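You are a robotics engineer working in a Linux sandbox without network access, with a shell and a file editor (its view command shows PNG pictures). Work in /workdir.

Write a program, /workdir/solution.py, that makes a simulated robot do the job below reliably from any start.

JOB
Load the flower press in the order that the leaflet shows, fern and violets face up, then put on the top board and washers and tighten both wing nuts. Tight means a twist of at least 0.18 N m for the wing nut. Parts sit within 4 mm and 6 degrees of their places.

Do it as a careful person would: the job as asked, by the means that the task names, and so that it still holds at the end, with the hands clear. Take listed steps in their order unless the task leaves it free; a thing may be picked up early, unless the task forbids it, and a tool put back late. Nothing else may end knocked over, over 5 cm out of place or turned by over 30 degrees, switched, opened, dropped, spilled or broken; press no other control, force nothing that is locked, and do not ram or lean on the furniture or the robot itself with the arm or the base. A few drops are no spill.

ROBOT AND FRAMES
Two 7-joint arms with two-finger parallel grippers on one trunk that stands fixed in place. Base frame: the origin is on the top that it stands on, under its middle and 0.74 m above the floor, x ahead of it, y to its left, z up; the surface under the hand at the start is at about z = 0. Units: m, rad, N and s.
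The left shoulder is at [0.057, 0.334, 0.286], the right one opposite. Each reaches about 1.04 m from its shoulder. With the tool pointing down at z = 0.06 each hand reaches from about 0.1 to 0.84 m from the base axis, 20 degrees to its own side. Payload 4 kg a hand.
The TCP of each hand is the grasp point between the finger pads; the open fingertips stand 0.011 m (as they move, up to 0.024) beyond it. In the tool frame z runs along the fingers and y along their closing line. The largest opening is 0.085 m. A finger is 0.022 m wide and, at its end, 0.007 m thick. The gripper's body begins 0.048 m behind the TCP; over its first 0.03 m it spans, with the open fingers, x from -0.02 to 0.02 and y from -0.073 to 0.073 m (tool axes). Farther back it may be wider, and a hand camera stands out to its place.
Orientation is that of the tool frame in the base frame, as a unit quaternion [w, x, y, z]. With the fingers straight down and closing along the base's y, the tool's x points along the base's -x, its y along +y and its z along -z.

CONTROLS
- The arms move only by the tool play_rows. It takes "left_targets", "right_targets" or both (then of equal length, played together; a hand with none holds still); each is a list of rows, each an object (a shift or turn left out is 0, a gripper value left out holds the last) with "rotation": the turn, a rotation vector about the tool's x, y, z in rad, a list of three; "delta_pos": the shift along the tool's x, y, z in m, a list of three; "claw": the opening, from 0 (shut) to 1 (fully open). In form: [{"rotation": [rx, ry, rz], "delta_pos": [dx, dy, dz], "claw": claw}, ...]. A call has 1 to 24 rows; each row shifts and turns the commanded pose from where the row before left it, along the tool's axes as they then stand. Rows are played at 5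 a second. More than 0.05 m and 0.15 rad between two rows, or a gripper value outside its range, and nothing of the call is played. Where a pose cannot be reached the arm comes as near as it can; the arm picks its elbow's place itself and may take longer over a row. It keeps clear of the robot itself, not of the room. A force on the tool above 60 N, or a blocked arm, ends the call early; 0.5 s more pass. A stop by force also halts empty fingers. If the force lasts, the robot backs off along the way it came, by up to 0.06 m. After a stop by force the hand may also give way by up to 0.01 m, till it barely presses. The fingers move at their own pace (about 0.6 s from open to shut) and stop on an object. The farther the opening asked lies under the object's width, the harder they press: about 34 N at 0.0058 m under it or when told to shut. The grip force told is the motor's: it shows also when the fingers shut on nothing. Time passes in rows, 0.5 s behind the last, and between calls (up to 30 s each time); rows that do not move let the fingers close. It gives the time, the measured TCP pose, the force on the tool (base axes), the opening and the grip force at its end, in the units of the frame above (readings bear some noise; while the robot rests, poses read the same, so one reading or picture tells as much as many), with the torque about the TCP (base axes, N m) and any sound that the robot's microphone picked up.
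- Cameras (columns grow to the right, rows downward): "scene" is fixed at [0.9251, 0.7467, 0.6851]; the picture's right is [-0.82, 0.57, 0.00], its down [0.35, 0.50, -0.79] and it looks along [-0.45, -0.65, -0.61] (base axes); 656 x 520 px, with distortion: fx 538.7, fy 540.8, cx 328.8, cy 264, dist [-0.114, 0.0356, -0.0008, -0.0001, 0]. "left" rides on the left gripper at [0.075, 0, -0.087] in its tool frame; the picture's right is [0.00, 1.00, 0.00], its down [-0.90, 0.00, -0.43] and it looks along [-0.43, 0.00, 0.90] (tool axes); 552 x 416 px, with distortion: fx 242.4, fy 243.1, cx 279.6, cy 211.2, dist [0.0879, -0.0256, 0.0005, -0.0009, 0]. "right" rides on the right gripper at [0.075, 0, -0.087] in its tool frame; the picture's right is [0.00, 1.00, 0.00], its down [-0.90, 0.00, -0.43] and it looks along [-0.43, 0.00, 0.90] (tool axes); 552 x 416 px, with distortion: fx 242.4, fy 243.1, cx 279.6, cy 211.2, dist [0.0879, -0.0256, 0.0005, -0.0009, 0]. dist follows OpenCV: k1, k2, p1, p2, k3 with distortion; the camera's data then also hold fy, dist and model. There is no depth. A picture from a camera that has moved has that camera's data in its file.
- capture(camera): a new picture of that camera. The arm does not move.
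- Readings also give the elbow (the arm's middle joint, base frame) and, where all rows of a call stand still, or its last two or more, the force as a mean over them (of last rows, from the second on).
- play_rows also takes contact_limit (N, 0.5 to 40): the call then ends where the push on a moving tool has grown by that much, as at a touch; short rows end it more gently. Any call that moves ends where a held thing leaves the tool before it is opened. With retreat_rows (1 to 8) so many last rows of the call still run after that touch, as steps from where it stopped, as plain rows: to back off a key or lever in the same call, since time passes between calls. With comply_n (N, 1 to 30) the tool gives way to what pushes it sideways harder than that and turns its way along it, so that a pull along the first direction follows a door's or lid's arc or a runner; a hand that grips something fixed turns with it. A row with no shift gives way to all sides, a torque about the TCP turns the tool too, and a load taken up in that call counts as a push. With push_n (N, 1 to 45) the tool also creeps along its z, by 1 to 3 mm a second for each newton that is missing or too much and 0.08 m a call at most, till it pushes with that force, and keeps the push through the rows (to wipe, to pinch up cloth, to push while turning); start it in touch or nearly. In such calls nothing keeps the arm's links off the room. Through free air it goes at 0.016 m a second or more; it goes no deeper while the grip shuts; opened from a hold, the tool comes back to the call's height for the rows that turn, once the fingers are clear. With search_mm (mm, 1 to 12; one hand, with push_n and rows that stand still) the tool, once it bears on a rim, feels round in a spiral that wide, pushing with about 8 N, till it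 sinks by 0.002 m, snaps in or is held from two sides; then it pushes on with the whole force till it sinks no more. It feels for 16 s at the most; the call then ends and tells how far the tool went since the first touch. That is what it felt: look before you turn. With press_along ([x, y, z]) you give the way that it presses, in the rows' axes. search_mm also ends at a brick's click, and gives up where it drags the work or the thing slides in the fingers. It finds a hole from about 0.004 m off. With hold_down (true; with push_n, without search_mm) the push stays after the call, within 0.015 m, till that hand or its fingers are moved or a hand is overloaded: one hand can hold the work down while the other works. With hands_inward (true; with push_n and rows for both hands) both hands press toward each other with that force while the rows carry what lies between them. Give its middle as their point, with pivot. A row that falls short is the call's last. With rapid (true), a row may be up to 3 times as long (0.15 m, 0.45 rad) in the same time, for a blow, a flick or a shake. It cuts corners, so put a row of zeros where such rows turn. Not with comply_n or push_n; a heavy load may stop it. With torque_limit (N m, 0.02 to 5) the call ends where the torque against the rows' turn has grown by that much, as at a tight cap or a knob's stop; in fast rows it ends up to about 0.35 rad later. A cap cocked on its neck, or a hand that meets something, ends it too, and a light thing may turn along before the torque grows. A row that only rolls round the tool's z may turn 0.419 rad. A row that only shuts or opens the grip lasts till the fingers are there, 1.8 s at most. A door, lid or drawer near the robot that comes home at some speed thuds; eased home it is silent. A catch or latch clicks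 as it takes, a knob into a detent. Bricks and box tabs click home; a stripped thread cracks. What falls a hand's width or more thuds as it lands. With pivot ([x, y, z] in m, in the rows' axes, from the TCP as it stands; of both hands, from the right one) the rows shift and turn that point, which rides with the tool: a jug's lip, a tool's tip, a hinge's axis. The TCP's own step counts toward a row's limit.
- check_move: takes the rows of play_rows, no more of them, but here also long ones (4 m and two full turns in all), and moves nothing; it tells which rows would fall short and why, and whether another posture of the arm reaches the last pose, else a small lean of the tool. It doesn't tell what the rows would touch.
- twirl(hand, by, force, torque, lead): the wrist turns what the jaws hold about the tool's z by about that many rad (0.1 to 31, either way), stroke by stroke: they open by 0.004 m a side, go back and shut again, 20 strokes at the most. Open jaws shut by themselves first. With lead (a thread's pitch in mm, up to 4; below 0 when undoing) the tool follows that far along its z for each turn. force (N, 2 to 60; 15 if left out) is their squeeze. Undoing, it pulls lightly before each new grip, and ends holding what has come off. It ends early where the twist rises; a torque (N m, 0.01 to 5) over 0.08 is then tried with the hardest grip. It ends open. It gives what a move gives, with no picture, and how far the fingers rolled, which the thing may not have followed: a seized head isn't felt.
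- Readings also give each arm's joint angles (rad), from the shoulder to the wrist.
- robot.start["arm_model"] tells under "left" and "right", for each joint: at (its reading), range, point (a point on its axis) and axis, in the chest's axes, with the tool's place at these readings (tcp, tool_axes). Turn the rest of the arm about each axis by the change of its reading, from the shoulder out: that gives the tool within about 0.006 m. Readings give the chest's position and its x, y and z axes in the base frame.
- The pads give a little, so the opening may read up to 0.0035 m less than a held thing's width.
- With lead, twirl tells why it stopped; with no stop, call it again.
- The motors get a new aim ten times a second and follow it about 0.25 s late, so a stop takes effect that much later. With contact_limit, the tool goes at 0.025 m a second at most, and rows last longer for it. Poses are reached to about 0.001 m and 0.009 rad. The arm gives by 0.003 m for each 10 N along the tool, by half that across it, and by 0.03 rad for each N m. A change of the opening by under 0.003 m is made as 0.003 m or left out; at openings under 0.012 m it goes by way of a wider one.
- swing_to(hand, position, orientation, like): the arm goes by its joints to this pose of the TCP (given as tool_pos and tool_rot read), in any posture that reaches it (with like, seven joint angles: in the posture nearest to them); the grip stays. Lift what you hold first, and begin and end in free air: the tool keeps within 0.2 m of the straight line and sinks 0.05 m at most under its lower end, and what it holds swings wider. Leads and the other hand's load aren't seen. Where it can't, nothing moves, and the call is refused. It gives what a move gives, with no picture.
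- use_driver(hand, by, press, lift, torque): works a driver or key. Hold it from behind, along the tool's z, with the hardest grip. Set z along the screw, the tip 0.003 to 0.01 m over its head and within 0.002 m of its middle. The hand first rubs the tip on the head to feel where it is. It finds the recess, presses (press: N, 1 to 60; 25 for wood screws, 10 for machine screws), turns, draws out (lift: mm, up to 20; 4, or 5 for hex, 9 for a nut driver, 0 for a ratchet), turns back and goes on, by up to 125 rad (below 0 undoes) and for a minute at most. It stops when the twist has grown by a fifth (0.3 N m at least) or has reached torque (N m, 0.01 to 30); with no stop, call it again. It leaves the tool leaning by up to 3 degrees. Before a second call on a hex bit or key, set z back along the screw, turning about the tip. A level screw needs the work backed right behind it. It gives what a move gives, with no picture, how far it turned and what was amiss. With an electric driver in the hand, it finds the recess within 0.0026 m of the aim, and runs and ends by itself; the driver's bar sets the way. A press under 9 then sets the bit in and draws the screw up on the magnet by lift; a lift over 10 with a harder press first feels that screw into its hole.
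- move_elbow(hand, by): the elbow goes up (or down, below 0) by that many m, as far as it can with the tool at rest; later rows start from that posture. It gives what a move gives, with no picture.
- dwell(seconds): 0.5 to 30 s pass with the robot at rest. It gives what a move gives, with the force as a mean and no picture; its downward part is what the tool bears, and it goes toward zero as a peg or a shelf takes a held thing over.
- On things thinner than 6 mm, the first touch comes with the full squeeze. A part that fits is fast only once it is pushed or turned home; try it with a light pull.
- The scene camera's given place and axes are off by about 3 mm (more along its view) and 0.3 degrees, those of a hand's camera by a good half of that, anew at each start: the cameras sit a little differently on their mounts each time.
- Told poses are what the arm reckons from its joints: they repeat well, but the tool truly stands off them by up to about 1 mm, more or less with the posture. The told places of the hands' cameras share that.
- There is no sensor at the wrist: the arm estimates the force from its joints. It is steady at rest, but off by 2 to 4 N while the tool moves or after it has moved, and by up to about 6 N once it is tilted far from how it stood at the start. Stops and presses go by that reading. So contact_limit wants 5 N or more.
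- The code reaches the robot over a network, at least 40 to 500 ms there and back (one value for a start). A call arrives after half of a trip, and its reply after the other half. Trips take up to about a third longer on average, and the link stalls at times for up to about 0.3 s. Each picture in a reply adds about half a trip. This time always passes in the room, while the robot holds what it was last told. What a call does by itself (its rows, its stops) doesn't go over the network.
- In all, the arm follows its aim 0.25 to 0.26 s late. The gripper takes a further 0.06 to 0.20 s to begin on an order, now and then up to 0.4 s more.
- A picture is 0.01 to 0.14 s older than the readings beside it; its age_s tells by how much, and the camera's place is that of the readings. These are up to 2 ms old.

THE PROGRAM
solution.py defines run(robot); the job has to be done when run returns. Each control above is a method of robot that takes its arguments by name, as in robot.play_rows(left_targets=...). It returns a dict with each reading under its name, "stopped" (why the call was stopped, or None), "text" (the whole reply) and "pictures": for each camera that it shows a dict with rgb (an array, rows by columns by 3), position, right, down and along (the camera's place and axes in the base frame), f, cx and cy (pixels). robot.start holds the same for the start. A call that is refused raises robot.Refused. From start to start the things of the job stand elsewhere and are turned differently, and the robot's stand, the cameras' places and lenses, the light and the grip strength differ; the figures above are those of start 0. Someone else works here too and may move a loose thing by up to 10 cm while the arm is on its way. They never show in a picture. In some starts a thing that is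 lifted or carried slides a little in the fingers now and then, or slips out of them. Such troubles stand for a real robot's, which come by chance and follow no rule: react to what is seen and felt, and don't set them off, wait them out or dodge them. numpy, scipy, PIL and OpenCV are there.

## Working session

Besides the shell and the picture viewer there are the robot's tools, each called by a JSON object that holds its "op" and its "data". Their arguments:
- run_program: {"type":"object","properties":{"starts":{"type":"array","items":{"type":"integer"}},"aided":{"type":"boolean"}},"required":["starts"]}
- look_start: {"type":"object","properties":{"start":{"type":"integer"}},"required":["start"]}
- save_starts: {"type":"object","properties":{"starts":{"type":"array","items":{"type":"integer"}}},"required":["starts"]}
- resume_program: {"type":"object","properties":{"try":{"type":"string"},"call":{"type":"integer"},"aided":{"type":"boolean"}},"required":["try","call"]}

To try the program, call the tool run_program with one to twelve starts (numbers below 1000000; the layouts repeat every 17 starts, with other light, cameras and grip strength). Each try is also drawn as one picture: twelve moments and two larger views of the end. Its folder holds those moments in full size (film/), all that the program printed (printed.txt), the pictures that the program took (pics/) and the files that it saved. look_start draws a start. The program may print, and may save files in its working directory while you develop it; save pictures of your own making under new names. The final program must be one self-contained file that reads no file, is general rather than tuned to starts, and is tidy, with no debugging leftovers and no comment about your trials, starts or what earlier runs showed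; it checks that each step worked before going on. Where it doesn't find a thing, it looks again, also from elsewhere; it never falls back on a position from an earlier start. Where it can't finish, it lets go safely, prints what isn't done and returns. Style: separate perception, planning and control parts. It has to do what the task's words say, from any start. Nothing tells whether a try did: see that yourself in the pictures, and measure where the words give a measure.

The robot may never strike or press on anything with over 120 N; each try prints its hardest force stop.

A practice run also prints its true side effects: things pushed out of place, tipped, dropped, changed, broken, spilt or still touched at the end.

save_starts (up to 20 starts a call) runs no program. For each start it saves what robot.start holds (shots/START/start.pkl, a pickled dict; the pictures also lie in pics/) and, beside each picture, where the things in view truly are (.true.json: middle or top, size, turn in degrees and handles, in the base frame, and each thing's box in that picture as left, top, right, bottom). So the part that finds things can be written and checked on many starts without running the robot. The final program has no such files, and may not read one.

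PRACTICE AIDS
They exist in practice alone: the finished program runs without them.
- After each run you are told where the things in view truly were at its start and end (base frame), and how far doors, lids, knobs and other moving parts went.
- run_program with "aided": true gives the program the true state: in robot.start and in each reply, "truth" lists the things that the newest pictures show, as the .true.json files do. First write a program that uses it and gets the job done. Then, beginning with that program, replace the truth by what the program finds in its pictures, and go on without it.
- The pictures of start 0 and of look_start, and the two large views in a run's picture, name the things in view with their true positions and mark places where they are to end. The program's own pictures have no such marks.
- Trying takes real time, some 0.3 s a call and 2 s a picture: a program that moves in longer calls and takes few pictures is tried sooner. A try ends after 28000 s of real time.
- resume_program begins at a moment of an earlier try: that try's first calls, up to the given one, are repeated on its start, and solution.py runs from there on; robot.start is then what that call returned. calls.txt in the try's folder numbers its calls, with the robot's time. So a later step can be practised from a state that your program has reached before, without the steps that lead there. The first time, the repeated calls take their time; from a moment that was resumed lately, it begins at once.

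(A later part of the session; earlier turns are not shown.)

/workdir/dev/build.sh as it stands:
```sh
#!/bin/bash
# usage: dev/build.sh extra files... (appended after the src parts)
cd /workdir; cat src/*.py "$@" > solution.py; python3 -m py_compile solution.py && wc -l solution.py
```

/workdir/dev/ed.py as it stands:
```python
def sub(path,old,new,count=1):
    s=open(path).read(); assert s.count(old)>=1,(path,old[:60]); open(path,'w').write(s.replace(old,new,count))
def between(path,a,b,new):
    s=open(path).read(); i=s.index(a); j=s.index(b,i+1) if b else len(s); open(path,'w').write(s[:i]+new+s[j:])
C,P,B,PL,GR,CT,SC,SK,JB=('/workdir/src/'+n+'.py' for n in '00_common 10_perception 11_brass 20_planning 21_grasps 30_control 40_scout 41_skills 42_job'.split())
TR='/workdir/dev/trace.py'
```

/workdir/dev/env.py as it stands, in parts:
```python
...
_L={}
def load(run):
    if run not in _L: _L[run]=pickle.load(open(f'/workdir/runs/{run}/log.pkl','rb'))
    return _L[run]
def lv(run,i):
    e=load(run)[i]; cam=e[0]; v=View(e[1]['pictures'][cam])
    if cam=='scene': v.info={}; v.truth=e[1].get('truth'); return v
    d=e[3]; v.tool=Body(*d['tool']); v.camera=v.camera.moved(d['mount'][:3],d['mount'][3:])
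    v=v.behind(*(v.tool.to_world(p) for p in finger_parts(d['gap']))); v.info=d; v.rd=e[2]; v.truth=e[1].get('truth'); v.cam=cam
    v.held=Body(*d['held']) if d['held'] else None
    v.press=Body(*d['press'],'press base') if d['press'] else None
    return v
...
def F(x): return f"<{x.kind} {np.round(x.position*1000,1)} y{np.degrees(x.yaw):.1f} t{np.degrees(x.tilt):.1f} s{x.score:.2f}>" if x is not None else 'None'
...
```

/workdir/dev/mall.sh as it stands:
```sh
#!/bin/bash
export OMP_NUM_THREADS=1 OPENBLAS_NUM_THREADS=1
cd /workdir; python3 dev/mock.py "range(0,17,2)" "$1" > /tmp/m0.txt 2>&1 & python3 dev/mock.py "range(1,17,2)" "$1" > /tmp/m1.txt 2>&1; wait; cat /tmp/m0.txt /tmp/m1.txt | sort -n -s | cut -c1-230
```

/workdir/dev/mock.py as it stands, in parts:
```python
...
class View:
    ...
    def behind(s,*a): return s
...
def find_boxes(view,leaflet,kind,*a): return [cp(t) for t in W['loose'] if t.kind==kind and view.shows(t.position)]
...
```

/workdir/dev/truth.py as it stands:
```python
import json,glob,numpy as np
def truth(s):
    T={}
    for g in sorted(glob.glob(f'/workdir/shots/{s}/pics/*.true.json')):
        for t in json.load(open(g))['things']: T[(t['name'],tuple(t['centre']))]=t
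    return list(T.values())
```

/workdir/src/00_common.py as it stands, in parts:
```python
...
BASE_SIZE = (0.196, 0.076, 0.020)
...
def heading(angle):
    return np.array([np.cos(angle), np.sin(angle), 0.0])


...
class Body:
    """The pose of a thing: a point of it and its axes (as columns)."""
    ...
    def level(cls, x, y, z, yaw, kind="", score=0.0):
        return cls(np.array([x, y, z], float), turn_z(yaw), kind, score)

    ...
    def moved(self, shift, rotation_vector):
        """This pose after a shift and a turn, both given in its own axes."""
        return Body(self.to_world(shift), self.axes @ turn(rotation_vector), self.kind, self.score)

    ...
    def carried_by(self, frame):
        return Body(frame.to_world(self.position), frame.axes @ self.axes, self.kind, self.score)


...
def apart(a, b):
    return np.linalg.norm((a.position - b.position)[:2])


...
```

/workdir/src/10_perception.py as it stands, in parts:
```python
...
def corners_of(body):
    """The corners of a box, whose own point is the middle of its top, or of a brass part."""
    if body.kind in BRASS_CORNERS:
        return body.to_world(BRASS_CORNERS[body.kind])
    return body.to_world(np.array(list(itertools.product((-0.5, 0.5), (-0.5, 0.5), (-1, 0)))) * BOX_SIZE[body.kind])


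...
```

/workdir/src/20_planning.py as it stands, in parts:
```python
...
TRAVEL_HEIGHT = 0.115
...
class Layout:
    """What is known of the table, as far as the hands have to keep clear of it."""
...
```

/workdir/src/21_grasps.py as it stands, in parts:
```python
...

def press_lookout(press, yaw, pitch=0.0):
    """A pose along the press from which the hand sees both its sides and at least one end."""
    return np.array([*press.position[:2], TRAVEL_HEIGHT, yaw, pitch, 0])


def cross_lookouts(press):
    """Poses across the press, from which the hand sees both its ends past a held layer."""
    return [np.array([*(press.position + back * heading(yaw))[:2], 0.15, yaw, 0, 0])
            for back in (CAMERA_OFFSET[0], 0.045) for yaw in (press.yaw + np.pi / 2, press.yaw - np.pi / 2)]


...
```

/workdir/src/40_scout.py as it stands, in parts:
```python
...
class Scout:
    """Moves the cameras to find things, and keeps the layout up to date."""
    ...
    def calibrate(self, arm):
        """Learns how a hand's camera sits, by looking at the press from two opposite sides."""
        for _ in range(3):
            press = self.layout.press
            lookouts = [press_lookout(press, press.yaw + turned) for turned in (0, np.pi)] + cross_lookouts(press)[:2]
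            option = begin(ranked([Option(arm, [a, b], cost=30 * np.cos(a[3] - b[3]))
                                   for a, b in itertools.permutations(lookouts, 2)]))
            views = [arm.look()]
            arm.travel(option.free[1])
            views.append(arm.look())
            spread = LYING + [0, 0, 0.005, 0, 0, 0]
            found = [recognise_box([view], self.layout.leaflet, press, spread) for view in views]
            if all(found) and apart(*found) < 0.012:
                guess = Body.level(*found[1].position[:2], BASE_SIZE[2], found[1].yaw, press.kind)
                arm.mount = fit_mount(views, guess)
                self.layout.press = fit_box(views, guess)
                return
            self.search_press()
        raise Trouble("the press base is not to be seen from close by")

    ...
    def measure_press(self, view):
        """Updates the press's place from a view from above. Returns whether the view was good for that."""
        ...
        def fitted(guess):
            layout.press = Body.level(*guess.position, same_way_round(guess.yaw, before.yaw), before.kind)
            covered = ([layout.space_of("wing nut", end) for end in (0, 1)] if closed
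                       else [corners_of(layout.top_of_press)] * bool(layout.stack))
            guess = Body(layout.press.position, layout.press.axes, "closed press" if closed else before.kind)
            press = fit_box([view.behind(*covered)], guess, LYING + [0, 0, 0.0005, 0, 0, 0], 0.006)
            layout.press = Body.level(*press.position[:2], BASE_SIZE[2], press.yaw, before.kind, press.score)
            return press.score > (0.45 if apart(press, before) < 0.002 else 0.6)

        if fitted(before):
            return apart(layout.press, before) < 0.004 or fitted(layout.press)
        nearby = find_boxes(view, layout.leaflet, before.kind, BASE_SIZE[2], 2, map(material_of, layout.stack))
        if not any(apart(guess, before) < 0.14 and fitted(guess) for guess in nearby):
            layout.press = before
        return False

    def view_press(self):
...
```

```bash
cd /workdir && cat > dev/p2.py <<'EOF'
exec(open('/workdir/dev/env.py').read())
import re,collections
rng=np.random.default_rng(0); res=collections.Counter(); t0=time.time(); n=0
for run in sorted(glob.glob('/workdir/runs/046_*'))[int(sys.argv[1])::2]:
    name=run.split('/')[-1]; _L.clear()
    rows=[m for m in re.findall(r'measure_press V(\d+) -> True <press base \[(.*?)\] y(\S+)',open(run+'/trace.txt').read())]
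    k=0
    for i,pos,yaw in rows:
        if 'top board' not in load(name)[int(i)][3]['stack']: continue
        k+=1
        if k%2: continue
        v=lv(name,int(i)); p=Body.level(*np.array(pos.split(),float)/1000,np.radians(float(yaw)),'press base')
        if v.held: v=v.behind(corners_of(v.held.carried_by(v.tool)))
        for mag in (0,0.005,0.018,0.05):
            a=rng.uniform(0,7); g=p.moved([mag*np.cos(a),mag*np.sin(a),0],[0,0,rng.normal(0,2*mag)])
            L=Layout(press=g,stack=v.info['stack']); ok=Scout(None,[],L).measure_press(v); n+=1
            r='none' if L.press is g else 'right' if apart(L.press,p)<0.002 else 'WRONG'; res[mag,r,ok]+=1
            if r!='right': print(name,i,mag,r,ok,F(L.press),F(p))
print(sorted(res.items()),(time.time()-t0)/n)
EOF
export OMP_NUM_THREADS=1 OPENBLAS_NUM_THREADS=1; (python3 dev/p2.py 0 | tail -1 & python3 dev/p2.py 1 | tail -1; wait)
cat > /tmp/e.py <<'EOF'
exec(open('/workdir/dev/ed.py').read())
between(GR,'def press_lookout(','def cross_lookouts','''def press_lookout(press, yaw, pitch=0.0, back=0.012):
    """A pose along the press from which the hand sees both its sides and the end under its camera."""
    return np.array([*(press.position - (back + 0.06 * abs(pitch)) * heading(yaw))[:2], TRAVEL_HEIGHT, yaw, pitch, 0])


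''')
sub(SC,'''            lookouts = [press_lookout(press, press.yaw + turned) for turned in (0, np.pi)] + cross_lookouts(press)[:2]
''','''            lookouts = [press_lookout(press, press.yaw + turned, back=0.0) for turned in (0, np.pi)]
            lookouts += cross_lookouts(press)[:2]
''')
sub(SC,'''            layout.press = Body.level(*press.position[:2], BASE_SIZE[2], press.yaw, before.kind, press.score)
            return press.score > (0.45 if apart(press, before) < 0.002 else 0.6)

        if fitted(before):
            return apart(layout.press, before) < 0.004 or fitted(layout.press)
        nearby = find_boxes(view, layout.leaflet, before.kind, BASE_SIZE[2], 2, map(material_of, layout.stack))
        if not any(apart(guess, before) < 0.14 and fitted(guess) for guess in nearby):
            layout.press = before
        return False
''','''            return Body.level(*press.position[:2], BASE_SIZE[2], press.yaw, before.kind, press.score)

        press = fitted(before)
        if press.score > 0.45 and apart(press, before) < 0.002:
            layout.press = press
            return True
        nearby = find_boxes(view, layout.leaflet, before.kind, layout.stack_top if closed else BASE_SIZE[2], 2,
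                            map(material_of, layout.stack))
        guesses = [guess.moved([shift, 0, 0], np.zeros(3)) for guess in (press, *nearby) if apart(guess, before) < 0.14
                   for shift in (0.0, 0.006, -0.006, 0.012, -0.012)]
        press = fitted(max(map(fitted, guesses), key=lambda fit: fit.score))
        layout.press = press if press.score > 0.6 else before
        return press.score > 0.6 and apart(press, before) < 0.01
''')
EOF
python3 /tmp/e.py; (python3 dev/p2.py 0 | tail -9 & python3 dev/p2.py 1 | tail -9; wait)
```

```text
[((0, 'right', np.True_), 28), ((0.005, 'none', False), 3), ((0.005, 'right', False), 3), ((0.005, 'right', np.True_), 22), ((0.018, 'none', False), 10), ((0.018, 'right', False), 18), ((0.05, 'none', False), 10), ((0.05, 'right', False), 18)] 0.137032008596829
[((0, 'right', np.True_), 30), ((0.005, 'WRONG', False), 1), ((0.005, 'none', False), 4), ((0.005, 'right', False), 5), ((0.005, 'right', np.True_), 20), ((0.018, 'WRONG', False), 1), ((0.018, 'WRONG', np.True_), 1), ((0.018, 'none', False), 10), ((0.018, 'right', False), 18), ((0.05, 'WRONG', False), 1), ((0.05, 'WRONG', np.True_), 1), ((0.05, 'none', False), 11), ((0.05, 'right', False), 17)] 0.13909794092178346
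046_start1714 85 0.05 none False <press base [451.9  30.6  20. ] y130.0 t0.0 s0.00> <press base [404.5  14.8  20. ] y126.1 t0.0 s0.00>
046_start1718 110 0.018 none False <press base [459.9 -33.5  20. ] y79.7 t0.0 s0.00> <press base [449.3 -19.   20. ] y84.6 t0.0 s0.00>
046_start1718 110 0.05 none False <press base [470.6  26.3  20. ] y86.5 t0.0 s0.00> <press base [449.3 -19.   20. ] y84.6 t0.0 s0.00>
046_start1720 77 0.05 none False <press base [457.4  31.5  20. ] y90.3 t0.0 s0.00> <press base [447.  -17.4  20. ] y85.0 t0.0 s0.00>
046_start1720 83 0.018 none False <press base [453.    2.2  20. ] y79.1 t0.0 s0.00> <press base [446.3 -14.5  20. ] y83.1 t0.0 s0.00>
046_start1722 75 0.018 none False <press base [407.6  11.3  20. ] y112.2 t0.0 s0.00> <press base [415.3  -5.   20. ] y112.8 t0.0 s0.00>
046_start1722 75 0.05 none False <press base [374.3  23.6  20. ] y105.5 t0.0 s0.00> <press base [415.3  -5.   20. ] y112.8 t0.0 s0.00>
046_start1722 92 0.018 none False <press base [408.1   8.9  20. ] y104.4 t0.0 s0.00> <press base [419.8  -4.8  20. ] y105.4 t0.0 s0.00>
[((0, 'right', True), 28), ((0.005, 'right', np.True_), 28), ((0.018, 'none', np.False_), 5), ((0.018, 'right', np.False_), 23), ((0.05, 'none', np.False_), 5), ((0.05, 'right', np.False_), 23)] 0.34204005769320894
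046_start1713 93 0.05 none False <press base [482.5 -11.3  20. ] y39.4 t0.0 s0.00> <press base [446.1  23.   20. ] y40.6 t0.0 s0.00>
046_start1715 108 0.05 none False <press base [399.3 -24.1  20. ] y101.3 t0.0 s0.00> <press base [449.3 -23.   20. ] y90.1 t0.0 s0.00>
046_start1715 122 0.05 none False <press base [426.6  23.1  20. ] y80.9 t0.0 s0.00> <press base [451.7 -20.2  20. ] y83.7 t0.0 s0.00>
046_start1717 100 0.018 WRONG False <press base [450.4  53.   20. ] y89.6 t0.0 s0.67> <press base [450.6  82.3  20. ] y89.6 t0.0 s0.00>
046_start1717 138 0.05 WRONG True <press base [450.8 133.6  20. ] y89.6 t0.0 s0.75> <press base [450.5  81.6  20. ] y89.6 t0.0 s0.00>
046_start1719 123 0.018 none False <press base [409.9  40.   20. ] y128.9 t0.0 s0.00> <press base [407.1  22.2  20. ] y130.0 t0.0 s0.00>
046_start1723 95 0.018 WRONG True <press base [456.   10.9  20. ] y43.4 t0.0 s0.51> <press base [444.7  22.5  20. ] y43.9 t0.0 s0.00>
046_start1723 101 0.018 none False <press base [435.2  38.4  20. ] y43.7 t0.0 s0.00> <press base [444.3  22.9  20. ] y41.2 t0.0 s0.00>
[((0, 'right', True), 30), ((0.005, 'right', np.True_), 30), ((0.018, 'WRONG', np.False_), 1), ((0.018, 'WRONG', True), 1), ((0.018, 'none', np.False_), 3), ((0.018, 'right', np.False_), 25), ((0.05, 'WRONG', np.True_), 1), ((0.05, 'none', np.False_), 4), ((0.05, 'right', np.False_), 25)] 0.3376756250858307
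```

```bash
cd /workdir && export OMP_NUM_THREADS=1 OPENBLAS_NUM_THREADS=1; cat > /tmp/e.py <<'EOF'
exec(open('/workdir/dev/ed.py').read())
sub(SC,"for shift in (0.0, 0.006, -0.006, 0.012, -0.012)]","for shift in sorted(np.linspace(-0.024, 0.024, 9), key=abs)]")
EOF
python3 /tmp/e.py; (python3 dev/p2.py 0 | tail -1 & python3 dev/p2.py 1 | tail -1; wait); grep -A42 "fern blotter slipped\|!! load_layer False fern" runs/046_start1715/trace.txt | grep -vE "move_elbow|settle|begin" | cut -c1-200 | head -50
```

```text
[((0, 'right', True), 28), ((0.005, 'right', np.True_), 28), ((0.018, 'none', np.False_), 1), ((0.018, 'right', np.False_), 27), ((0.05, 'none', np.False_), 7), ((0.05, 'right', np.False_), 21)] 0.47721504526478903
[((0, 'right', True), 30), ((0.005, 'right', np.True_), 30), ((0.018, 'WRONG', True), 1), ((0.018, 'none', np.False_), 3), ((0.018, 'right', np.False_), 26), ((0.05, 'WRONG', np.True_), 1), ((0.05, 'none', np.False_), 4), ((0.05, 'right', np.False_), 25)] 0.47907925248146055
 132.8 w  201 !! load_layer False fern blotter Trouble the fern blotter slipped out of the right hand
 134.6 w  203 let_go right -> None [ 0.2  0.  -0.1][ 0.   0.  -0.1] gap 0.0141
 137.8 w  207 measure_press V20 -> True <press base [452.6 -22.2  20. ] y90.0 t0.0 r0 s0.85>
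 137.8 w  207 note_stacked V20 fern blotter -> False 
 150.3 w  223 find_fallen (V22,V23) <leaflet [255.2 -18.4   0. ] y92.3 t60.0 r0 s0.88> <fern blotter [375. -15.  10.] y165.0 t0.0 r0 s0.90> -> <fern blotter [380.3  -5.5  16.5] y169.6 t9.7 r-10 s1.00>
 150.3 w  223 examine_layer <fern blotter [375. -15.  10.] y165.0 t0.0 r0 s0.90> -> <fern blotter [380.3  -5.6  16.5] y169.6 t9.9 r-10 s1.00> 
 158.6 w  231 lower right [378.3  -4.1  30.8][169.7   9.9  -0. ] -> -0.0003 err [-0.5  0.1 -0.3][0.1 0.2 0.1] F[1.2, -1.7, 0.2]
 161.3 w  238 shut right 0.0500 0.0000 -> None gap 0.0499 F 29.0 [377.7  -3.9  30.7][-190.1   10.1    0.1]
 161.3 w  238 hold right <fern blotter [380.7  -4.6  16.5] y169.7 t9.9 r-10 s1.00> 0.0000 -> None <fern blotter [ 0.5  0.  14.5] y-179.8 t179.7 r-0 s1.00>
 161.3 w  238 close_on right Grasp([378.3  -4.1  30.8][169.7   9.9  -0. ] feel=False c0) <fern blotter [380.7  -4.6  16.5] y169.7 t9.9 r-10 s1.00> -> None gap 0.0499 F 29.0 J [ 0.9  0.7 -0.   1.9  0.4
 162.5 w  240 lift  -> None <fern blotter [ 0.5  0.  14.5] y-179.8 t179.7 r-0 s1.00>
 163.9 w  245 watch_held right -> (V26,0.0024) <fern blotter [ 0.3 -0.2 13.8] y-179.8 t178.6 r-1 s1.00> p1.3
 163.9 w  245 measure_press V26 -> True <press base [454.5 -20.6  20. ] y89.9 t0.0 r0 s1.00>
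 167.9 w  254 watch_held right -> (V27,0.0055) <fern blotter [ 0.3  0.  17.9] y-179.9 t178.8 r-0 s1.00> p0.4
 171.3 w  260 lower right [454.5 -20.2  49.3][90.1  0.4  0. ] -> 0.0334 err [ 0.   0.2 33.4][-0.2  0.1 -0.2] F[0.4, -1.2, -1.1]
 171.3 w  260 has_gone_on right 0.0334 -> False 
 172.9 w  264 watch_held right -> (V28,0.0005) <fern blotter [ 0.3  0.1 18. ] y-179.9 t178.6 r-1 s0.99> p0.6
 177.7 w  274 lower right [454.6 -20.1  49.4][90.   0.6  0. ] -> 0.0332 err [-0.1 -0.6 33.2][-0.2 -0.1  0. ] F[-1.3, -0.8, 0.1]
 177.7 w  274 has_gone_on right 0.0332 -> False 
 179.3 w  278 watch_held right -> (V29,0.0004) <fern blotter [ 0.3  0.  17.9] y-179.9 t178.6 r-1 s1.00> p0.8
 182.6 w  284 lower right [454.5 -21.3  49.4][90.1  0.8  0.1] -> 0.0329 err [-0.3  0.3 32.9][ 0.3  0.2 -0.3] F[-0.8, -1.1, -0.2]
 182.6 w  284 has_gone_on right 0.0329 -> False 
 184.2 w  288 watch_held right -> (V30,0.0003) <fern blotter [ 0.3  0.1 17.8] y-179.9 t178.4 r-1 s0.99> p0.9
 189.2 w  298 lower right [454.5 -18.7  49.2][90.   0.9  0.2] -> 0.0332 err [ 0.3 -0.  33.2][-0.2 -0.1 -0.2] F[1.1, -1.0, 1.0]
 189.2 w  298 has_gone_on right 0.0332 -> False 
 190.7 w  302 watch_held right -> (V31,0.0005) <fern blotter [ 0.4  0.1 17.8] y-179.9 t177.9 r-1 s1.00> p1.2
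 193.3 w  307 lower right [453.4 -19.9  49.2][90.   1.2  0.2] -> 0.0325 err [-0.1 -0.4 32.5][ 0.3 -0.1  0.1] F[0.0, -0.5, -0.2]
 193.3 w  307 has_gone_on right 0.0325 -> False 
 194.9 w  311 watch_held right -> (V32,0.0006) <fern blotter [ 0.4  0.  17.5] y-179.8 t177.9 r-1 s1.00> p1.4
 197.3 w  317 lower right [455.6 -19.8  49. ][90.1  1.4  0.3] -> 0.0337 err [ 0.8  0.5 33.7][-0.3 -0.1 -0.1] F[0.5, -0.7, 0.5]
 197.3 w  317 has_gone_on right 0.0337 -> False 
 198.9 w  322 watch_held right -> (V33,0.0007) <fern blotter [ 0.4  0.1 17.5] y-179.9 t177.5 r-2 s1.00> p1.8
```

```bash
cd /workdir && dev/build.sh && python3 dev/lint.py && dev/mall.sh "[1]" && dev/build.sh dev/trace.py
```

```text
2882 solution.py
undefined set()
unused set()
unknown attrs set()
long lines 0
0 1 ok  t1332 cpu21 chk92 sw0 y0.61 [] []
1 1 ok  t1360 cpu22 chk94 sw0 y0.59 [] []
2 1 ok  t1364 cpu29 chk97 sw0 y0.57 ['sweep'] []
3 1 ok  t1345 cpu21 chk94 sw0 y0.61 [] []
4 1 ok  t1350 cpu21 chk94 sw0 y0.61 [] []
5 1 ok  t1282 cpu17 chk88 sw0 y0.51 [] []
6 1 ok  t1316 cpu20 chk87 sw0 y0.51 [] []
7 1 ok  t1306 cpu18 chk86 sw0 y0.57 [] []
8 1 ok  t1351 cpu23 chk94 sw0 y0.57 ['sweep'] []
9 1 ok  t1390 cpu23 chk99 sw0 y0.59 [] []
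10 1 ok  t1345 cpu23 chk91 sw0 y0.50 [] []
11 1 ok  t1355 cpu23 chk91 sw0 y0.50 [] []
12 1 ok  t1447 cpu23 chk126 sw0 y0.60 [] ['Trouble: stroke stopped.']
13 1 ok  t1312 cpu20 chk87 sw0 y0.51 [] []
14 1 ok  t1329 cpu18 chk91 sw0 y0.54 [] []
15 1 ok  t1345 cpu21 chk92 sw0 y0.56 [] []
16 1 ok  t1313 cpu19 chk91 sw0 y0.52 [] []
2983 solution.py
```

{"op": "run_program", "data": {"starts": [1724,1725,1726,1727,1728,1729,1730,1731,1732,1733,1734,1735]}}

```text
start 1724: the program ran to its end; ended at 961 s after 723 calls; force stops 0; side effects: none; picture: runs/048_start1724/film.png
truly, at the start (base frame, m): press base middle [0.445, 0.021, 0.032], turned 45.0 degrees; vent card middle [0.376, -0.244, 0.016], turned 47.0 degrees; fern blotter middle [0.595, 0.201, 0.015], turned 46.0 degrees; cover blotter middle [0.256, -0.132, 0.015], turned 47.0 degrees; vent card middle [0.196, -0.076, 0.016], turned 47.0 degrees; violet blotter middle [0.316, -0.188, 0.015], turned 47.0 degrees; cover blotter middle [0.713, 0.087, 0.015], turned 46.0 degrees; vent card middle [0.654, 0.144, 0.016], turned 46.0 degrees; top board middle [0.536, 0.258, 0.02], turned 46.0 degrees; washer middle [0.689, 0.296, 0.015], turned 46.0 degrees; wing nut middle [0.223, -0.286, 0.016], turned 137.0 degrees; wing nut middle [0.731, 0.371, 0.007], turned 141.0 degrees; flower press leaflet middle [0.273, 0.241, 0.133], turned 40.0 degrees; left sheet rack middle [0.268, -0.179, 0.009], turned 47.0 degrees; right sheet rack middle [0.642, 0.191, 0.009], turned 46.0 degrees
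truly, at the end (base frame, m): press base middle [0.444, 0.026, 0.032], turned 33.0 degrees; fern blotter middle [0.444, 0.026, 0.024], turned 33.0 degrees; vent card middle [0.443, 0.025, 0.021], turned 33.0 degrees; vent card middle [0.443, 0.024, 0.028], turned 33.0 degrees; top board middle [0.443, 0.026, 0.043], turned 34.0 degrees; washer middle [0.503, 0.065, 0.049], turned -34.0 degrees; washer middle [0.384, -0.014, 0.049], turned 82.0 degrees; wing nut middle [0.383, -0.013, 0.06], turned -106.0 degrees; wing nut middle [0.504, 0.065, 0.06], turned 88.0 degrees
Done: the press is loaded and both wing nuts are tight.
robot time 961.2 cpu 38 pics 112

start 1725: the program ran to its end; ended at 1187 s after 746 calls; force stops 0; side effects: none; picture: runs/048_start1725/film.png
truly, at the start (base frame, m): press base middle [0.426, -0.018, 0.032], turned 110.0 degrees; vent card middle [0.374, -0.245, 0.016], turned 45.0 degrees; fern blotter middle [0.604, 0.223, 0.015], turned 40.0 degrees; cover blotter middle [0.258, -0.129, 0.015], turned 45.0 degrees; vent card middle [0.2, -0.071, 0.016], turned 45.0 degrees; violet blotter middle [0.316, -0.187, 0.015], turned 45.0 degrees; cover blotter middle [0.71, 0.097, 0.015], turned 40.0 degrees; vent card middle [0.657, 0.16, 0.016], turned 40.0 degrees; top board middle [0.552, 0.286, 0.02], turned 40.0 degrees; washer middle [0.164, -0.225, 0.015], turned 45.0 degrees; washer middle [0.707, 0.308, 0.015], turned 40.0 degrees; wing nut middle [0.215, -0.327, 0.007], turned -93.0 degrees; wing nut middle [0.759, 0.247, 0.016], turned 130.0 degrees; flower press leaflet middle [0.274, 0.24, 0.133], turned 45.0 degrees; right sheet rack middle [0.651, 0.208, 0.009], turned 40.0 degrees; left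 sheet rack middle [0.269, -0.177, 0.009], turned 45.0 degrees
truly, at the end (base frame, m): press base middle [0.431, -0.013, 0.032], turned 99.0 degrees; fern blotter middle [0.431, -0.012, 0.024], turned -82.0 degrees; cover blotter middle [0.431, -0.014, 0.026], turned 99.0 degrees; vent card middle [0.43, -0.013, 0.021], turned -82.0 degrees; violet blotter middle [0.431, -0.013, 0.031], turned 99.0 degrees; cover blotter middle [0.431, -0.013, 0.033], turned 98.0 degrees; vent card middle [0.43, -0.013, 0.028], turned -81.0 degrees; top board middle [0.43, -0.013, 0.043], turned -81.0 degrees; washer middle [0.419, 0.058, 0.049], turned -108.0 degrees; wing nut middle [0.442, -0.084, 0.06], turned -30.0 degrees; wing nut middle [0.42, 0.058, 0.06], turned -23.0 degrees
Trouble: the wing nut cannot be taken as it lies.
Trouble: the wing nut slipped out of the left hand.
Done: the press is loaded and both wing nuts are tight.
robot time 1186.5 cpu 63 pics 122

start 1726: the program ran to its end; ended at 1571 s after 957 calls; force stops 0; side effects: none; picture: runs/048_start1726/film.png
truly, at the start (base frame, m): press base middle [0.45, 0.08, 0.032], turned 90.0 degrees; vent card middle [0.596, -0.163, 0.016], turned 88.0 degrees; fern blotter middle [0.439, 0.325, 0.015], turned 93.0 degrees; cover blotter middle [0.432, -0.158, 0.015], turned 88.0 degrees; vent card middle [0.35, -0.156, 0.016], turned 88.0 degrees; violet blotter middle [0.514, -0.161, 0.015], turned 88.0 degrees; cover blotter middle [0.602, 0.335, 0.015], turned 93.0 degrees; vent card middle [0.52, 0.33, 0.016], turned 93.0 degrees; top board middle [0.357, 0.32, 0.02], turned 93.0 degrees; washer middle [0.429, -0.292, 0.015], turned 88.0 degrees; washer middle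 [0.432, 0.459, 0.015], turned 93.0 degrees; wing nut middle [0.469, -0.33, 0.007], turned -115.0 degrees; wing nut middle [0.39, 0.48, 0.008], turned -9.0 degrees; right sheet rack middle [0.478, 0.354, 0.009], turned 93.0 degrees; left sheet rack middle [0.472, -0.186, 0.009], turned 88.0 degrees; flower press leaflet middle [0.183, 0.013, 0.133], turned 95.0 degrees
truly, at the end (base frame, m): press base middle [0.453, 0.095, 0.032], turned 78.0 degrees; fern blotter middle [0.453, 0.095, 0.024], turned 78.0 degrees; cover blotter middle [0.453, 0.094, 0.033], turned 79.0 degrees; vent card middle [0.453, 0.095, 0.021], turned 78.0 degrees; violet blotter middle [0.452, 0.094, 0.031], turned 78.0 degrees; cover blotter middle [0.452, 0.095, 0.026], turned 78.0 degrees; vent card middle [0.452, 0.095, 0.028], turned 78.0 degrees; top board middle [0.453, 0.095, 0.043], turned 79.0 degrees; washer middle [0.469, 0.165, 0.049], turned -170.0 degrees; washer middle [0.439, 0.025, 0.049], turned -169.0 degrees; wing nut middle [0.468, 0.165, 0.06], turned -39.0 degrees; wing nut middle [0.438, 0.024, 0.06], turned 144.0 degrees
Trouble: the washer slipped out of the left hand.
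Trouble: the press is not where it was.
Trouble: the washer does not sit in the fingers as it should.
Trouble: the fingers did not shut on it squarely.
Trouble: the fingers did not shut on it squarely.
Trouble: no arm can get there.
Trouble: no arm can get there.
Trouble: no arm can get there.
Done: the press is loaded and both wing nuts are tight.
robot time 1570.5 cpu 86 pics 162

start 1727: the program ran to its end; ended at 1826 s after 1554 calls; force stops 0; side effects: none; picture: runs/048_start1727/film.png
truly, at the start (base frame, m): press base middle [0.445, 0.021, 0.032], turned 45.0 degrees; vent card middle [0.374, -0.245, 0.016], turned 45.0 degrees; fern blotter middle [0.603, 0.178, 0.015], turned 47.0 degrees; cover blotter middle [0.258, -0.129, 0.015], turned 45.0 degrees; vent card middle [0.2, -0.071, 0.016], turned 45.0 degrees; violet blotter middle [0.316, -0.187, 0.015], turned 45.0 degrees; cover blotter middle [0.722, 0.065, 0.015], turned 47.0 degrees; vent card middle [0.662, 0.122, 0.016], turned 47.0 degrees; top board middle [0.543, 0.234, 0.02], turned 47.0 degrees; washer middle [0.164, -0.225, 0.015], turned 45.0 degrees; washer middle [0.695, 0.275, 0.015], turned 47.0 degrees; wing nut middle [0.175, -0.288, 0.007], turned -41.0 degrees; wing nut middle [0.679, 0.305, 0.013], turned 38.0 degrees; flower press leaflet middle [0.249, 0.214, 0.133], turned 47.0 degrees; right sheet rack middle [0.65, 0.169, 0.009], turned 47.0 degrees; left sheet rack middle [0.269, -0.177, 0.009], turned 45.0 degrees
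truly, at the end (base frame, m): press base middle [0.445, 0.018, 0.032], turned 29.0 degrees; vent card middle [0.445, 0.018, 0.035], turned 30.0 degrees; fern blotter middle [0.445, 0.018, 0.024], turned -151.0 degrees; cover blotter middle [0.444, 0.018, 0.026], turned 30.0 degrees; vent card middle [0.446, 0.018, 0.021], turned 29.0 degrees; violet blotter middle [0.445, 0.018, 0.031], turned 30.0 degrees; cover blotter middle [0.444, 0.018, 0.033], turned 30.0 degrees; vent card middle [0.445, 0.018, 0.028], turned 30.0 degrees; top board middle [0.445, 0.018, 0.043], turned 30.0 degrees; washer middle [0.508, 0.053, 0.049], turned -40.0 degrees; washer middle [0.383, -0.017, 0.049], turned 51.0 degrees; wing nut middle [0.508, 0.053, 0.06], turned 85.0 degrees; wing nut middle [0.382, -0.017, 0.06], turned 89.0 degrees
Trouble: the press is not where it was.
Trouble: no arm can get there.
Trouble: the wing nut is not on its stud.
Done: the press is loaded and both wing nuts are tight.
robot time 1826.4 cpu 50 pics 126

start 1728: the program ran to its end; ended at 1451 s after 894 calls; force stops 0; side effects: none; picture: runs/048_start1728/film.png
truly, at the start (base frame, m): press base middle [0.445, 0.021, 0.032], turned 45.0 degrees; vent card middle [0.385, -0.234, 0.016], turned 47.0 degrees; fern blotter middle [0.594, 0.201, 0.015], turned 45.0 degrees; cover blotter middle [0.264, -0.123, 0.015], turned 47.0 degrees; vent card middle [0.204, -0.067, 0.016], turned 47.0 degrees; violet blotter middle [0.325, -0.178, 0.015], turned 47.0 degrees; cover blotter middle [0.71, 0.086, 0.015], turned 45.0 degrees; vent card middle [0.652, 0.144, 0.016], turned 45.0 degrees; top board middle [0.535, 0.259, 0.02], turned 45.0 degrees; washer middle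 [0.174, -0.222, 0.015], turned 47.0 degrees; washer middle [0.688, 0.296, 0.015], turned 45.0 degrees; wing nut middle [0.174, -0.282, 0.007], turned 170.0 degrees; wing nut middle [0.718, 0.373, 0.007], turned 85.0 degrees; flower press leaflet middle [0.27, 0.231, 0.133], turned 46.0 degrees; right sheet rack middle [0.641, 0.191, 0.009], turned 45.0 degrees; left sheet rack middle [0.277, -0.17, 0.009], turned 47.0 degrees
truly, at the end (base frame, m): press base middle [0.444, 0.028, 0.032], turned 34.0 degrees; vent card middle [0.444, 0.028, 0.035], turned 33.0 degrees; fern blotter middle [0.444, 0.028, 0.024], turned -147.0 degrees; cover blotter middle [0.444, 0.028, 0.026], turned 33.0 degrees; vent card middle [0.444, 0.029, 0.021], turned 33.0 degrees; violet blotter middle [0.443, 0.028, 0.031], turned 34.0 degrees; cover blotter middle [0.444, 0.027, 0.033], turned 33.0 degrees; vent card middle [0.444, 0.028, 0.028], turned 34.0 degrees; top board middle [0.443, 0.028, 0.043], turned 34.0 degrees; washer middle [0.384, -0.012, 0.049], turned 127.0 degrees; washer middle [0.504, 0.069, 0.049], turned -143.0 degrees; wing nut middle [0.384, -0.011, 0.06], turned 85.0 degrees; wing nut middle [0.504, 0.068, 0.06], turned 90.0 degrees
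Trouble: the vent card slipped out of the left hand.
Trouble: the wing nut slipped out of the left hand.
Trouble: the wing nut slipped out of the left hand.
Done: the press is loaded and both wing nuts are tight.
robot time 1451.1 cpu 54 pics 134

start 1729: the program ran to its end; ended at 1170 s after 802 calls; force stops 0; side effects: none; picture: runs/048_start1729/film.png
truly, at the start (base frame, m): press base middle [0.486, -0.013, 0.032], turned 3.0 degrees; vent card middle [0.636, -0.22, 0.016], turned 85.0 degrees; fern blotter middle [0.489, 0.235, 0.015], turned 93.0 degrees; cover blotter middle [0.472, -0.206, 0.015], turned 85.0 degrees; vent card middle [0.391, -0.199, 0.016], turned 85.0 degrees; violet blotter middle [0.554, -0.213, 0.015], turned 85.0 degrees; cover blotter middle [0.653, 0.245, 0.015], turned 93.0 degrees; vent card middle [0.571, 0.24, 0.016], turned 93.0 degrees; top board middle [0.407, 0.231, 0.02], turned 93.0 degrees; washer middle [0.462, -0.34, 0.015], turned 85.0 degrees; washer middle [0.482, 0.369, 0.015], turned 93.0 degrees; wing nut middle [0.51, -0.358, 0.013], turned -25.0 degrees; wing nut middle [0.562, 0.374, 0.016], turned -177.0 degrees; right sheet rack middle [0.528, 0.264, 0.009], turned 93.0 degrees; left sheet rack middle [0.511, -0.236, 0.009], turned 85.0 degrees; flower press leaflet middle [0.219, -0.012, 0.133], turned 92.0 degrees
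truly, at the end (base frame, m): press base middle [0.486, -0.023, 0.032], turned -18.0 degrees; vent card middle [0.485, -0.022, 0.035], turned 162.0 degrees; fern blotter middle [0.485, -0.022, 0.024], turned -18.0 degrees; cover blotter middle [0.486, -0.022, 0.033], turned 162.0 degrees; vent card middle [0.487, -0.022, 0.021], turned 162.0 degrees; violet blotter middle [0.486, -0.022, 0.031], turned 162.0 degrees; cover blotter middle [0.486, -0.022, 0.026], turned -18.0 degrees; vent card middle [0.486, -0.022, 0.028], turned -18.0 degrees; top board middle [0.487, -0.023, 0.043], turned 163.0 degrees; washer middle [0.417, -0.001, 0.049], turned 97.0 degrees; wing nut middle [0.417, -0.001, 0.06], turned 35.0 degrees; wing nut middle [0.554, -0.045, 0.06], turned 42.0 degrees
Done: the press is loaded and both wing nuts are tight.
robot time 1169.8 cpu 33 pics 115

start 1730: the program ran to its end; ended at 1033 s after 718 calls; force stops 0; side effects: none; picture: runs/048_start1730/film.png
truly, at the start (base frame, m): press base middle [0.445, 0.021, 0.032], turned 45.0 degrees; vent card middle [0.375, -0.248, 0.016], turned 41.0 degrees; fern blotter middle [0.603, 0.183, 0.015], turned 43.0 degrees; cover blotter middle [0.266, -0.125, 0.015], turned 41.0 degrees; vent card middle [0.212, -0.063, 0.016], turned 41.0 degrees; violet blotter middle [0.321, -0.186, 0.015], turned 41.0 degrees; cover blotter middle [0.714, 0.062, 0.015], turned 43.0 degrees; vent card middle [0.659, 0.122, 0.016], turned 43.0 degrees; top board middle [0.547, 0.243, 0.02], turned 43.0 degrees; washer middle [0.166, -0.214, 0.015], turned 41.0 degrees; washer middle [0.702, 0.273, 0.015], turned 43.0 degrees; wing nut middle [0.207, -0.277, 0.012], turned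 117.0 degrees; wing nut middle [0.756, 0.214, 0.016], turned 133.0 degrees; right sheet rack middle [0.65, 0.17, 0.009], turned 43.0 degrees; flower press leaflet middle [0.235, 0.207, 0.133], turned 43.0 degrees; left sheet rack middle [0.274, -0.173, 0.009], turned 41.0 degrees
truly, at the end (base frame, m): press base middle [0.442, 0.022, 0.032], turned 32.0 degrees; cover blotter middle [0.442, 0.022, 0.026], turned 32.0 degrees; top board middle [0.443, 0.023, 0.043], turned 33.0 degrees; washer middle [0.502, 0.06, 0.049], turned -37.0 degrees; washer middle [0.38, -0.017, 0.049], turned 99.0 degrees; wing nut middle [0.503, 0.06, 0.06], turned 90.0 degrees; wing nut middle [0.381, -0.016, 0.06], turned 84.0 degrees
Trouble: the wing nut is not on its stud.
Done: the press is loaded and both wing nuts are tight.
robot time 1032.8 cpu 42 pics 114

start 1731: the program ran to its end; ended at 3202 s after 2231 calls; force stops 0; side effects: none; picture: runs/048_start1731/film.png
truly, at the start (base frame, m): press base middle [0.404, 0.012, 0.032], turned 132.0 degrees; vent card middle [0.384, -0.253, 0.016], turned 49.0 degrees; fern blotter middle [0.593, 0.176, 0.015], turned 48.0 degrees; cover blotter middle [0.259, -0.147, 0.015], turned 49.0 degrees; vent card middle [0.197, -0.093, 0.016], turned 49.0 degrees; violet blotter middle [0.321, -0.2, 0.015], turned 49.0 degrees; cover blotter middle [0.714, 0.066, 0.015], turned 48.0 degrees; vent card middle [0.653, 0.121, 0.016], turned 48.0 degrees; top board middle [0.532, 0.231, 0.02], turned 48.0 degrees; washer middle [0.683, 0.275, 0.015], turned 48.0 degrees; wing nut middle [0.2, -0.288, 0.013], turned 112.0 degrees; wing nut middle [0.742, 0.221, 0.016], turned 138.0 degrees;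 flower press leaflet middle [0.216, 0.188, 0.133], turned 41.0 degrees; right sheet rack middle [0.64, 0.168, 0.009], turned 48.0 degrees; left sheet rack middle [0.273, -0.193, 0.009], turned 49.0 degrees
truly, at the end (base frame, m): press base middle [0.42, 0.038, 0.032], turned 111.0 degrees; vent card middle [0.421, 0.038, 0.028], turned 111.0 degrees; fern blotter middle [0.421, 0.038, 0.024], turned -69.0 degrees; cover blotter middle [0.42, 0.038, 0.026], turned -69.0 degrees; vent card middle [0.421, 0.038, 0.021], turned -69.0 degrees; violet blotter middle [0.421, 0.038, 0.031], turned -70.0 degrees; cover blotter middle [0.421, 0.038, 0.033], turned -69.0 degrees; vent card middle [0.422, 0.037, 0.035], turned 111.0 degrees; top board middle [0.421, 0.037, 0.043], turned -69.0 degrees; washer middle [0.452, -0.043, 0.049], turned 90.0 degrees; washer middle [0.398, 0.09, 0.049], turned 13.0 degrees; wing nut middle [0.446, -0.03, 0.058], turned -163.0 degrees; wing nut middle [0.395, 0.105, 0.06], turned 109.0 degrees
Trouble: the cover blotter slipped out of the left hand.
Trouble: the wing nut is not on its stud.
Trouble: the next part is nowhere to be seen or out of reach.
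Trouble: the wing nut is not on its stud.
Trouble: the wing nut is not on its stud.
Trouble: the wing nut is not on its stud.
Trouble: the wing nut is not on its stud.
Trouble: the wing nut is not on its stud.
Trouble: there is no wing nut between the fingers.
Trouble: the wing nut is not on its stud.
Trouble: the wing nut is not on its stud.
Trouble: the next part is nowhere to be seen or out of reach.
Trouble: the wing nut is not on its stud.
Trouble: the next part is nowhere to be seen or out of reach.
Trouble: the next part is nowhere to be seen or out of reach.
Trouble: the wing nut is not on its stud.
Trouble: the wing nut is not on its stud.
Trouble: the wing nut is not on its stud.
Trouble: the next part is nowhere to be seen or out of reach.
Trouble: the next part is nowhere to be seen or out of reach.
Trouble: the wing nut is not on its stud.
Trouble: the wing nut is not on its stud.
Trouble: the wing nut is not on its stud.
Trouble: the next part is nowhere to be seen or out of reach.
Trouble: the next part is nowhere to be seen or out of reach.
Trouble: the wing nut is not on its stud.
Trouble: the wing nut is not on its stud.
Trouble: the next part is nowhere to be seen or out of reach.
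Trouble: the next part is nowhere to be seen or out of reach.
Trouble: the wing nut is not on its stud.
Done: the press is loaded and both wing nuts are tight.
robot time 3202.3 cpu 293 pics 420

start 1732: the program ran to its end; ended at 975 s after 641 calls; force stops 0; side effects: none; picture: runs/048_start1732/film.png
truly, at the start (base frame, m): press base middle [0.45, -0.02, 0.032], turned 90.0 degrees; vent card middle [0.581, -0.263, 0.016], turned 90.0 degrees; fern blotter middle [0.428, 0.233, 0.015], turned 87.0 degrees; cover blotter middle [0.417, -0.261, 0.015], turned 90.0 degrees; vent card middle [0.335, -0.261, 0.016], turned 90.0 degrees; violet blotter middle [0.499, -0.262, 0.015], turned 90.0 degrees; cover blotter middle [0.592, 0.224, 0.015], turned 87.0 degrees; vent card middle [0.51, 0.228, 0.016], turned 87.0 degrees; top board middle [0.346, 0.237, 0.02], turned 87.0 degrees; washer middle [0.417, -0.395, 0.015], turned 90.0 degrees; washer middle [0.436, 0.367, 0.015], turned 87.0 degrees; wing nut middle [0.507, -0.427, 0.008], turned -11.0 degrees; wing nut middle [0.516, 0.362, 0.016], turned 177.0 degrees; left sheet rack middle [0.458, -0.288, 0.009], turned 90.0 degrees; right sheet rack middle [0.47, 0.257, 0.009], turned 87.0 degrees; flower press leaflet middle [0.171, -0.013, 0.133], turned 93.0 degrees
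truly, at the end (base frame, m): press base middle [0.451, -0.015, 0.032], turned 79.0 degrees; vent card middle [0.452, -0.016, 0.021], turned 79.0 degrees; top board middle [0.451, -0.016, 0.043], turned 79.0 degrees; washer middle [0.437, -0.086, 0.049], turned -170.0 degrees; washer middle [0.466, 0.055, 0.049], turned 101.0 degrees; wing nut middle [0.465, 0.055, 0.06], turned -35.0 degrees; wing nut middle [0.437, -0.086, 0.06], turned 133.0 degrees
Done: the press is loaded and both wing nuts are tight.
robot time 974.4 cpu 35 pics 100

start 1733: the program ran to its end; ended at 1527 s after 1479 calls; force stops 0; side effects: none; picture: runs/048_start1733/film.png
truly, at the start (base frame, m): press base middle [0.445, 0.01, 0.032], turned -48.0 degrees; vent card middle [0.385, -0.263, 0.016], turned 45.0 degrees; fern blotter middle [0.581, 0.183, 0.015], turned 49.0 degrees; cover blotter middle [0.269, -0.146, 0.015], turned 45.0 degrees; vent card middle [0.212, -0.088, 0.016], turned 45.0 degrees; violet blotter middle [0.327, -0.204, 0.015], turned 45.0 degrees; cover blotter middle [0.704, 0.075, 0.015], turned 49.0 degrees; vent card middle [0.642, 0.129, 0.016], turned 49.0 degrees; top board middle [0.519, 0.237, 0.02], turned 49.0 degrees; washer middle [0.175, -0.241, 0.015], turned 45.0 degrees; washer middle [0.67, 0.284, 0.015], turned 49.0 degrees; wing nut middle [0.231, -0.298, 0.016], turned 135.0 degrees; wing nut middle [0.691, 0.4, 0.007], turned -107.0 degrees; flower press leaflet middle [0.237, 0.192, 0.133], turned 43.0 degrees; left sheet rack middle [0.28, -0.193, 0.009], turned 45.0 degrees; right sheet rack middle [0.629, 0.176, 0.009], turned 49.0 degrees
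truly, at the end (base frame, m): press base middle [0.444, 0.014, 0.032], turned -65.0 degrees; vent card middle [0.444, 0.014, 0.035], turned 114.0 degrees; fern blotter middle [0.443, 0.014, 0.024], turned -65.0 degrees; cover blotter middle [0.444, 0.014, 0.026], turned 114.0 degrees; vent card middle [0.444, 0.015, 0.021], turned 115.0 degrees; violet blotter middle [0.444, 0.014, 0.031], turned 114.0 degrees; cover blotter middle [0.443, 0.014, 0.033], turned -66.0 degrees; vent card middle [0.443, 0.014, 0.028], turned -66.0 degrees; top board middle [0.443, 0.014, 0.043], turned -65.0 degrees; washer middle [0.474, -0.051, 0.049], turned 92.0 degrees; washer middle [0.414, 0.079, 0.049], turned 1.0 degrees; wing nut middle [0.414, 0.079, 0.06], turned 171.0 degrees; wing nut middle [0.474, -0.051, 0.06], turned -15.0 degrees
Trouble: the wing nut is not on its stud.
Done: the press is loaded and both wing nuts are tight.
robot time 1527.1 cpu 41 pics 113

start 1734: the program ran to its end; ended at 1185 s after 784 calls; force stops 0; side effects: none; picture: runs/048_start1734/film.png
truly, at the start (base frame, m): press base middle [0.45, 0.08, 0.032], turned 90.0 degrees; vent card middle [0.584, -0.146, 0.016], turned 92.0 degrees; fern blotter middle [0.439, 0.335, 0.015], turned 97.0 degrees; cover blotter middle [0.42, -0.152, 0.015], turned 92.0 degrees; vent card middle [0.338, -0.156, 0.016], turned 92.0 degrees; violet blotter middle [0.502, -0.149, 0.015], turned 92.0 degrees; cover blotter middle [0.601, 0.356, 0.015], turned 97.0 degrees; vent card middle [0.52, 0.345, 0.016], turned 97.0 degrees; top board middle [0.357, 0.324, 0.02], turned 97.0 degrees; washer middle [0.426, -0.286, 0.015], turned 92.0 degrees; washer middle [0.422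, 0.468, 0.015], turned 97.0 degrees; wing nut middle [0.496, -0.302, 0.013], turned 64.0 degrees; wing nut middle [0.502, 0.478, 0.016], turned -173.0 degrees; right sheet rack middle [0.476, 0.366, 0.009], turned 97.0 degrees; left sheet rack middle [0.462, -0.177, 0.009], turned 92.0 degrees; flower press leaflet middle [0.175, -0.016, 0.133], turned 92.0 degrees
truly, at the end (base frame, m): press base middle [0.451, 0.085, 0.032], turned 76.0 degrees; fern blotter middle [0.452, 0.085, 0.024], turned 76.0 degrees; cover blotter middle [0.451, 0.084, 0.033], turned 75.0 degrees; vent card middle [0.452, 0.084, 0.021], turned 75.0 degrees; violet blotter middle [0.452, 0.085, 0.031], turned 75.0 degrees; cover blotter middle [0.451, 0.084, 0.026], turned 76.0 degrees; vent card middle [0.45, 0.085, 0.028], turned 76.0 degrees; top board middle [0.452, 0.086, 0.043], turned 77.0 degrees; washer middle [0.434, 0.015, 0.049], turned 81.0 degrees; washer middle [0.47, 0.154, 0.049], turned 98.0 degrees; wing nut middle [0.469, 0.155, 0.06], turned -43.0 degrees; wing nut middle [0.434, 0.015, 0.06], turned 133.0 degrees
Trouble: the right arm finds no free way.
Trouble: the press does not stay in its place.
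Done: the press is loaded and both wing nuts are tight.
robot time 1185.2 cpu 43 pics 121

start 1735: the program ran to its end; ended at 997 s after 754 calls; force stops 0; side effects: none; picture: runs/048_start1735/film.png
truly, at the start (base frame, m): press base middle [0.45, -0.02, 0.032], turned 90.0 degrees; vent card middle [0.58, -0.289, 0.016], turned 86.0 degrees; fern blotter middle [0.416, 0.221, 0.015], turned 87.0 degrees; cover blotter middle [0.417, -0.278, 0.015], turned 86.0 degrees; vent card middle [0.335, -0.272, 0.016], turned 86.0 degrees; violet blotter middle [0.499, -0.283, 0.015], turned 86.0 degrees; cover blotter middle [0.58, 0.212, 0.015], turned 87.0 degrees; vent card middle [0.498, 0.216, 0.016], turned 87.0 degrees; top board middle [0.334, 0.226, 0.02], turned 87.0 degrees; washer middle [0.409, -0.412, 0.015], turned 86.0 degrees; washer middle [0.425, 0.355, 0.015], turned 87.0 degrees; wing nut middle [0.489, -0.417, 0.016], turned 176.0 degrees; wing nut middle [0.35, 0.444, 0.007], turned -145.0 degrees; right sheet rack middle [0.459, 0.245, 0.009], turned 87.0 degrees; left sheet rack middle [0.456, -0.307, 0.009], turned 86.0 degrees; flower press leaflet middle [0.17, -0.02, 0.133], turned 90.0 degrees
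truly, at the end (base frame, m): press base middle [0.447, -0.018, 0.032], turned 83.0 degrees; vent card middle [0.448, -0.017, 0.028], turned 84.0 degrees; cover blotter middle [0.447, -0.017, 0.026], turned 84.0 degrees; vent card middle [0.448, -0.018, 0.021], turned 83.0 degrees; cover blotter middle [0.448, -0.019, 0.033], turned 83.0 degrees; top board middle [0.447, -0.019, 0.043], turned 84.0 degrees; washer middle [0.439, -0.089, 0.049], turned -120.0 degrees; washer middle [0.456, 0.053, 0.049], turned 60.0 degrees; wing nut middle [0.439, -0.09, 0.06], turned 145.0 degrees; wing nut middle [0.456, 0.053, 0.06], turned -28.0 degrees; seedling tray middle [0.38, 0.81, 0.194], turned -90.0 degrees; moisture meter middle [0.65, 0.767, 0.17], turned -90.0 degrees
Trouble: the fern blotter slipped out of the right hand.
Trouble: the washer is not on its stud.
Trouble: the next part is nowhere to be seen or out of reach.
Trouble: the wing nut slipped out of the left hand.
Done: the press is loaded and both wing nuts are tight.
robot time 997.3 cpu 59 pics 132
```

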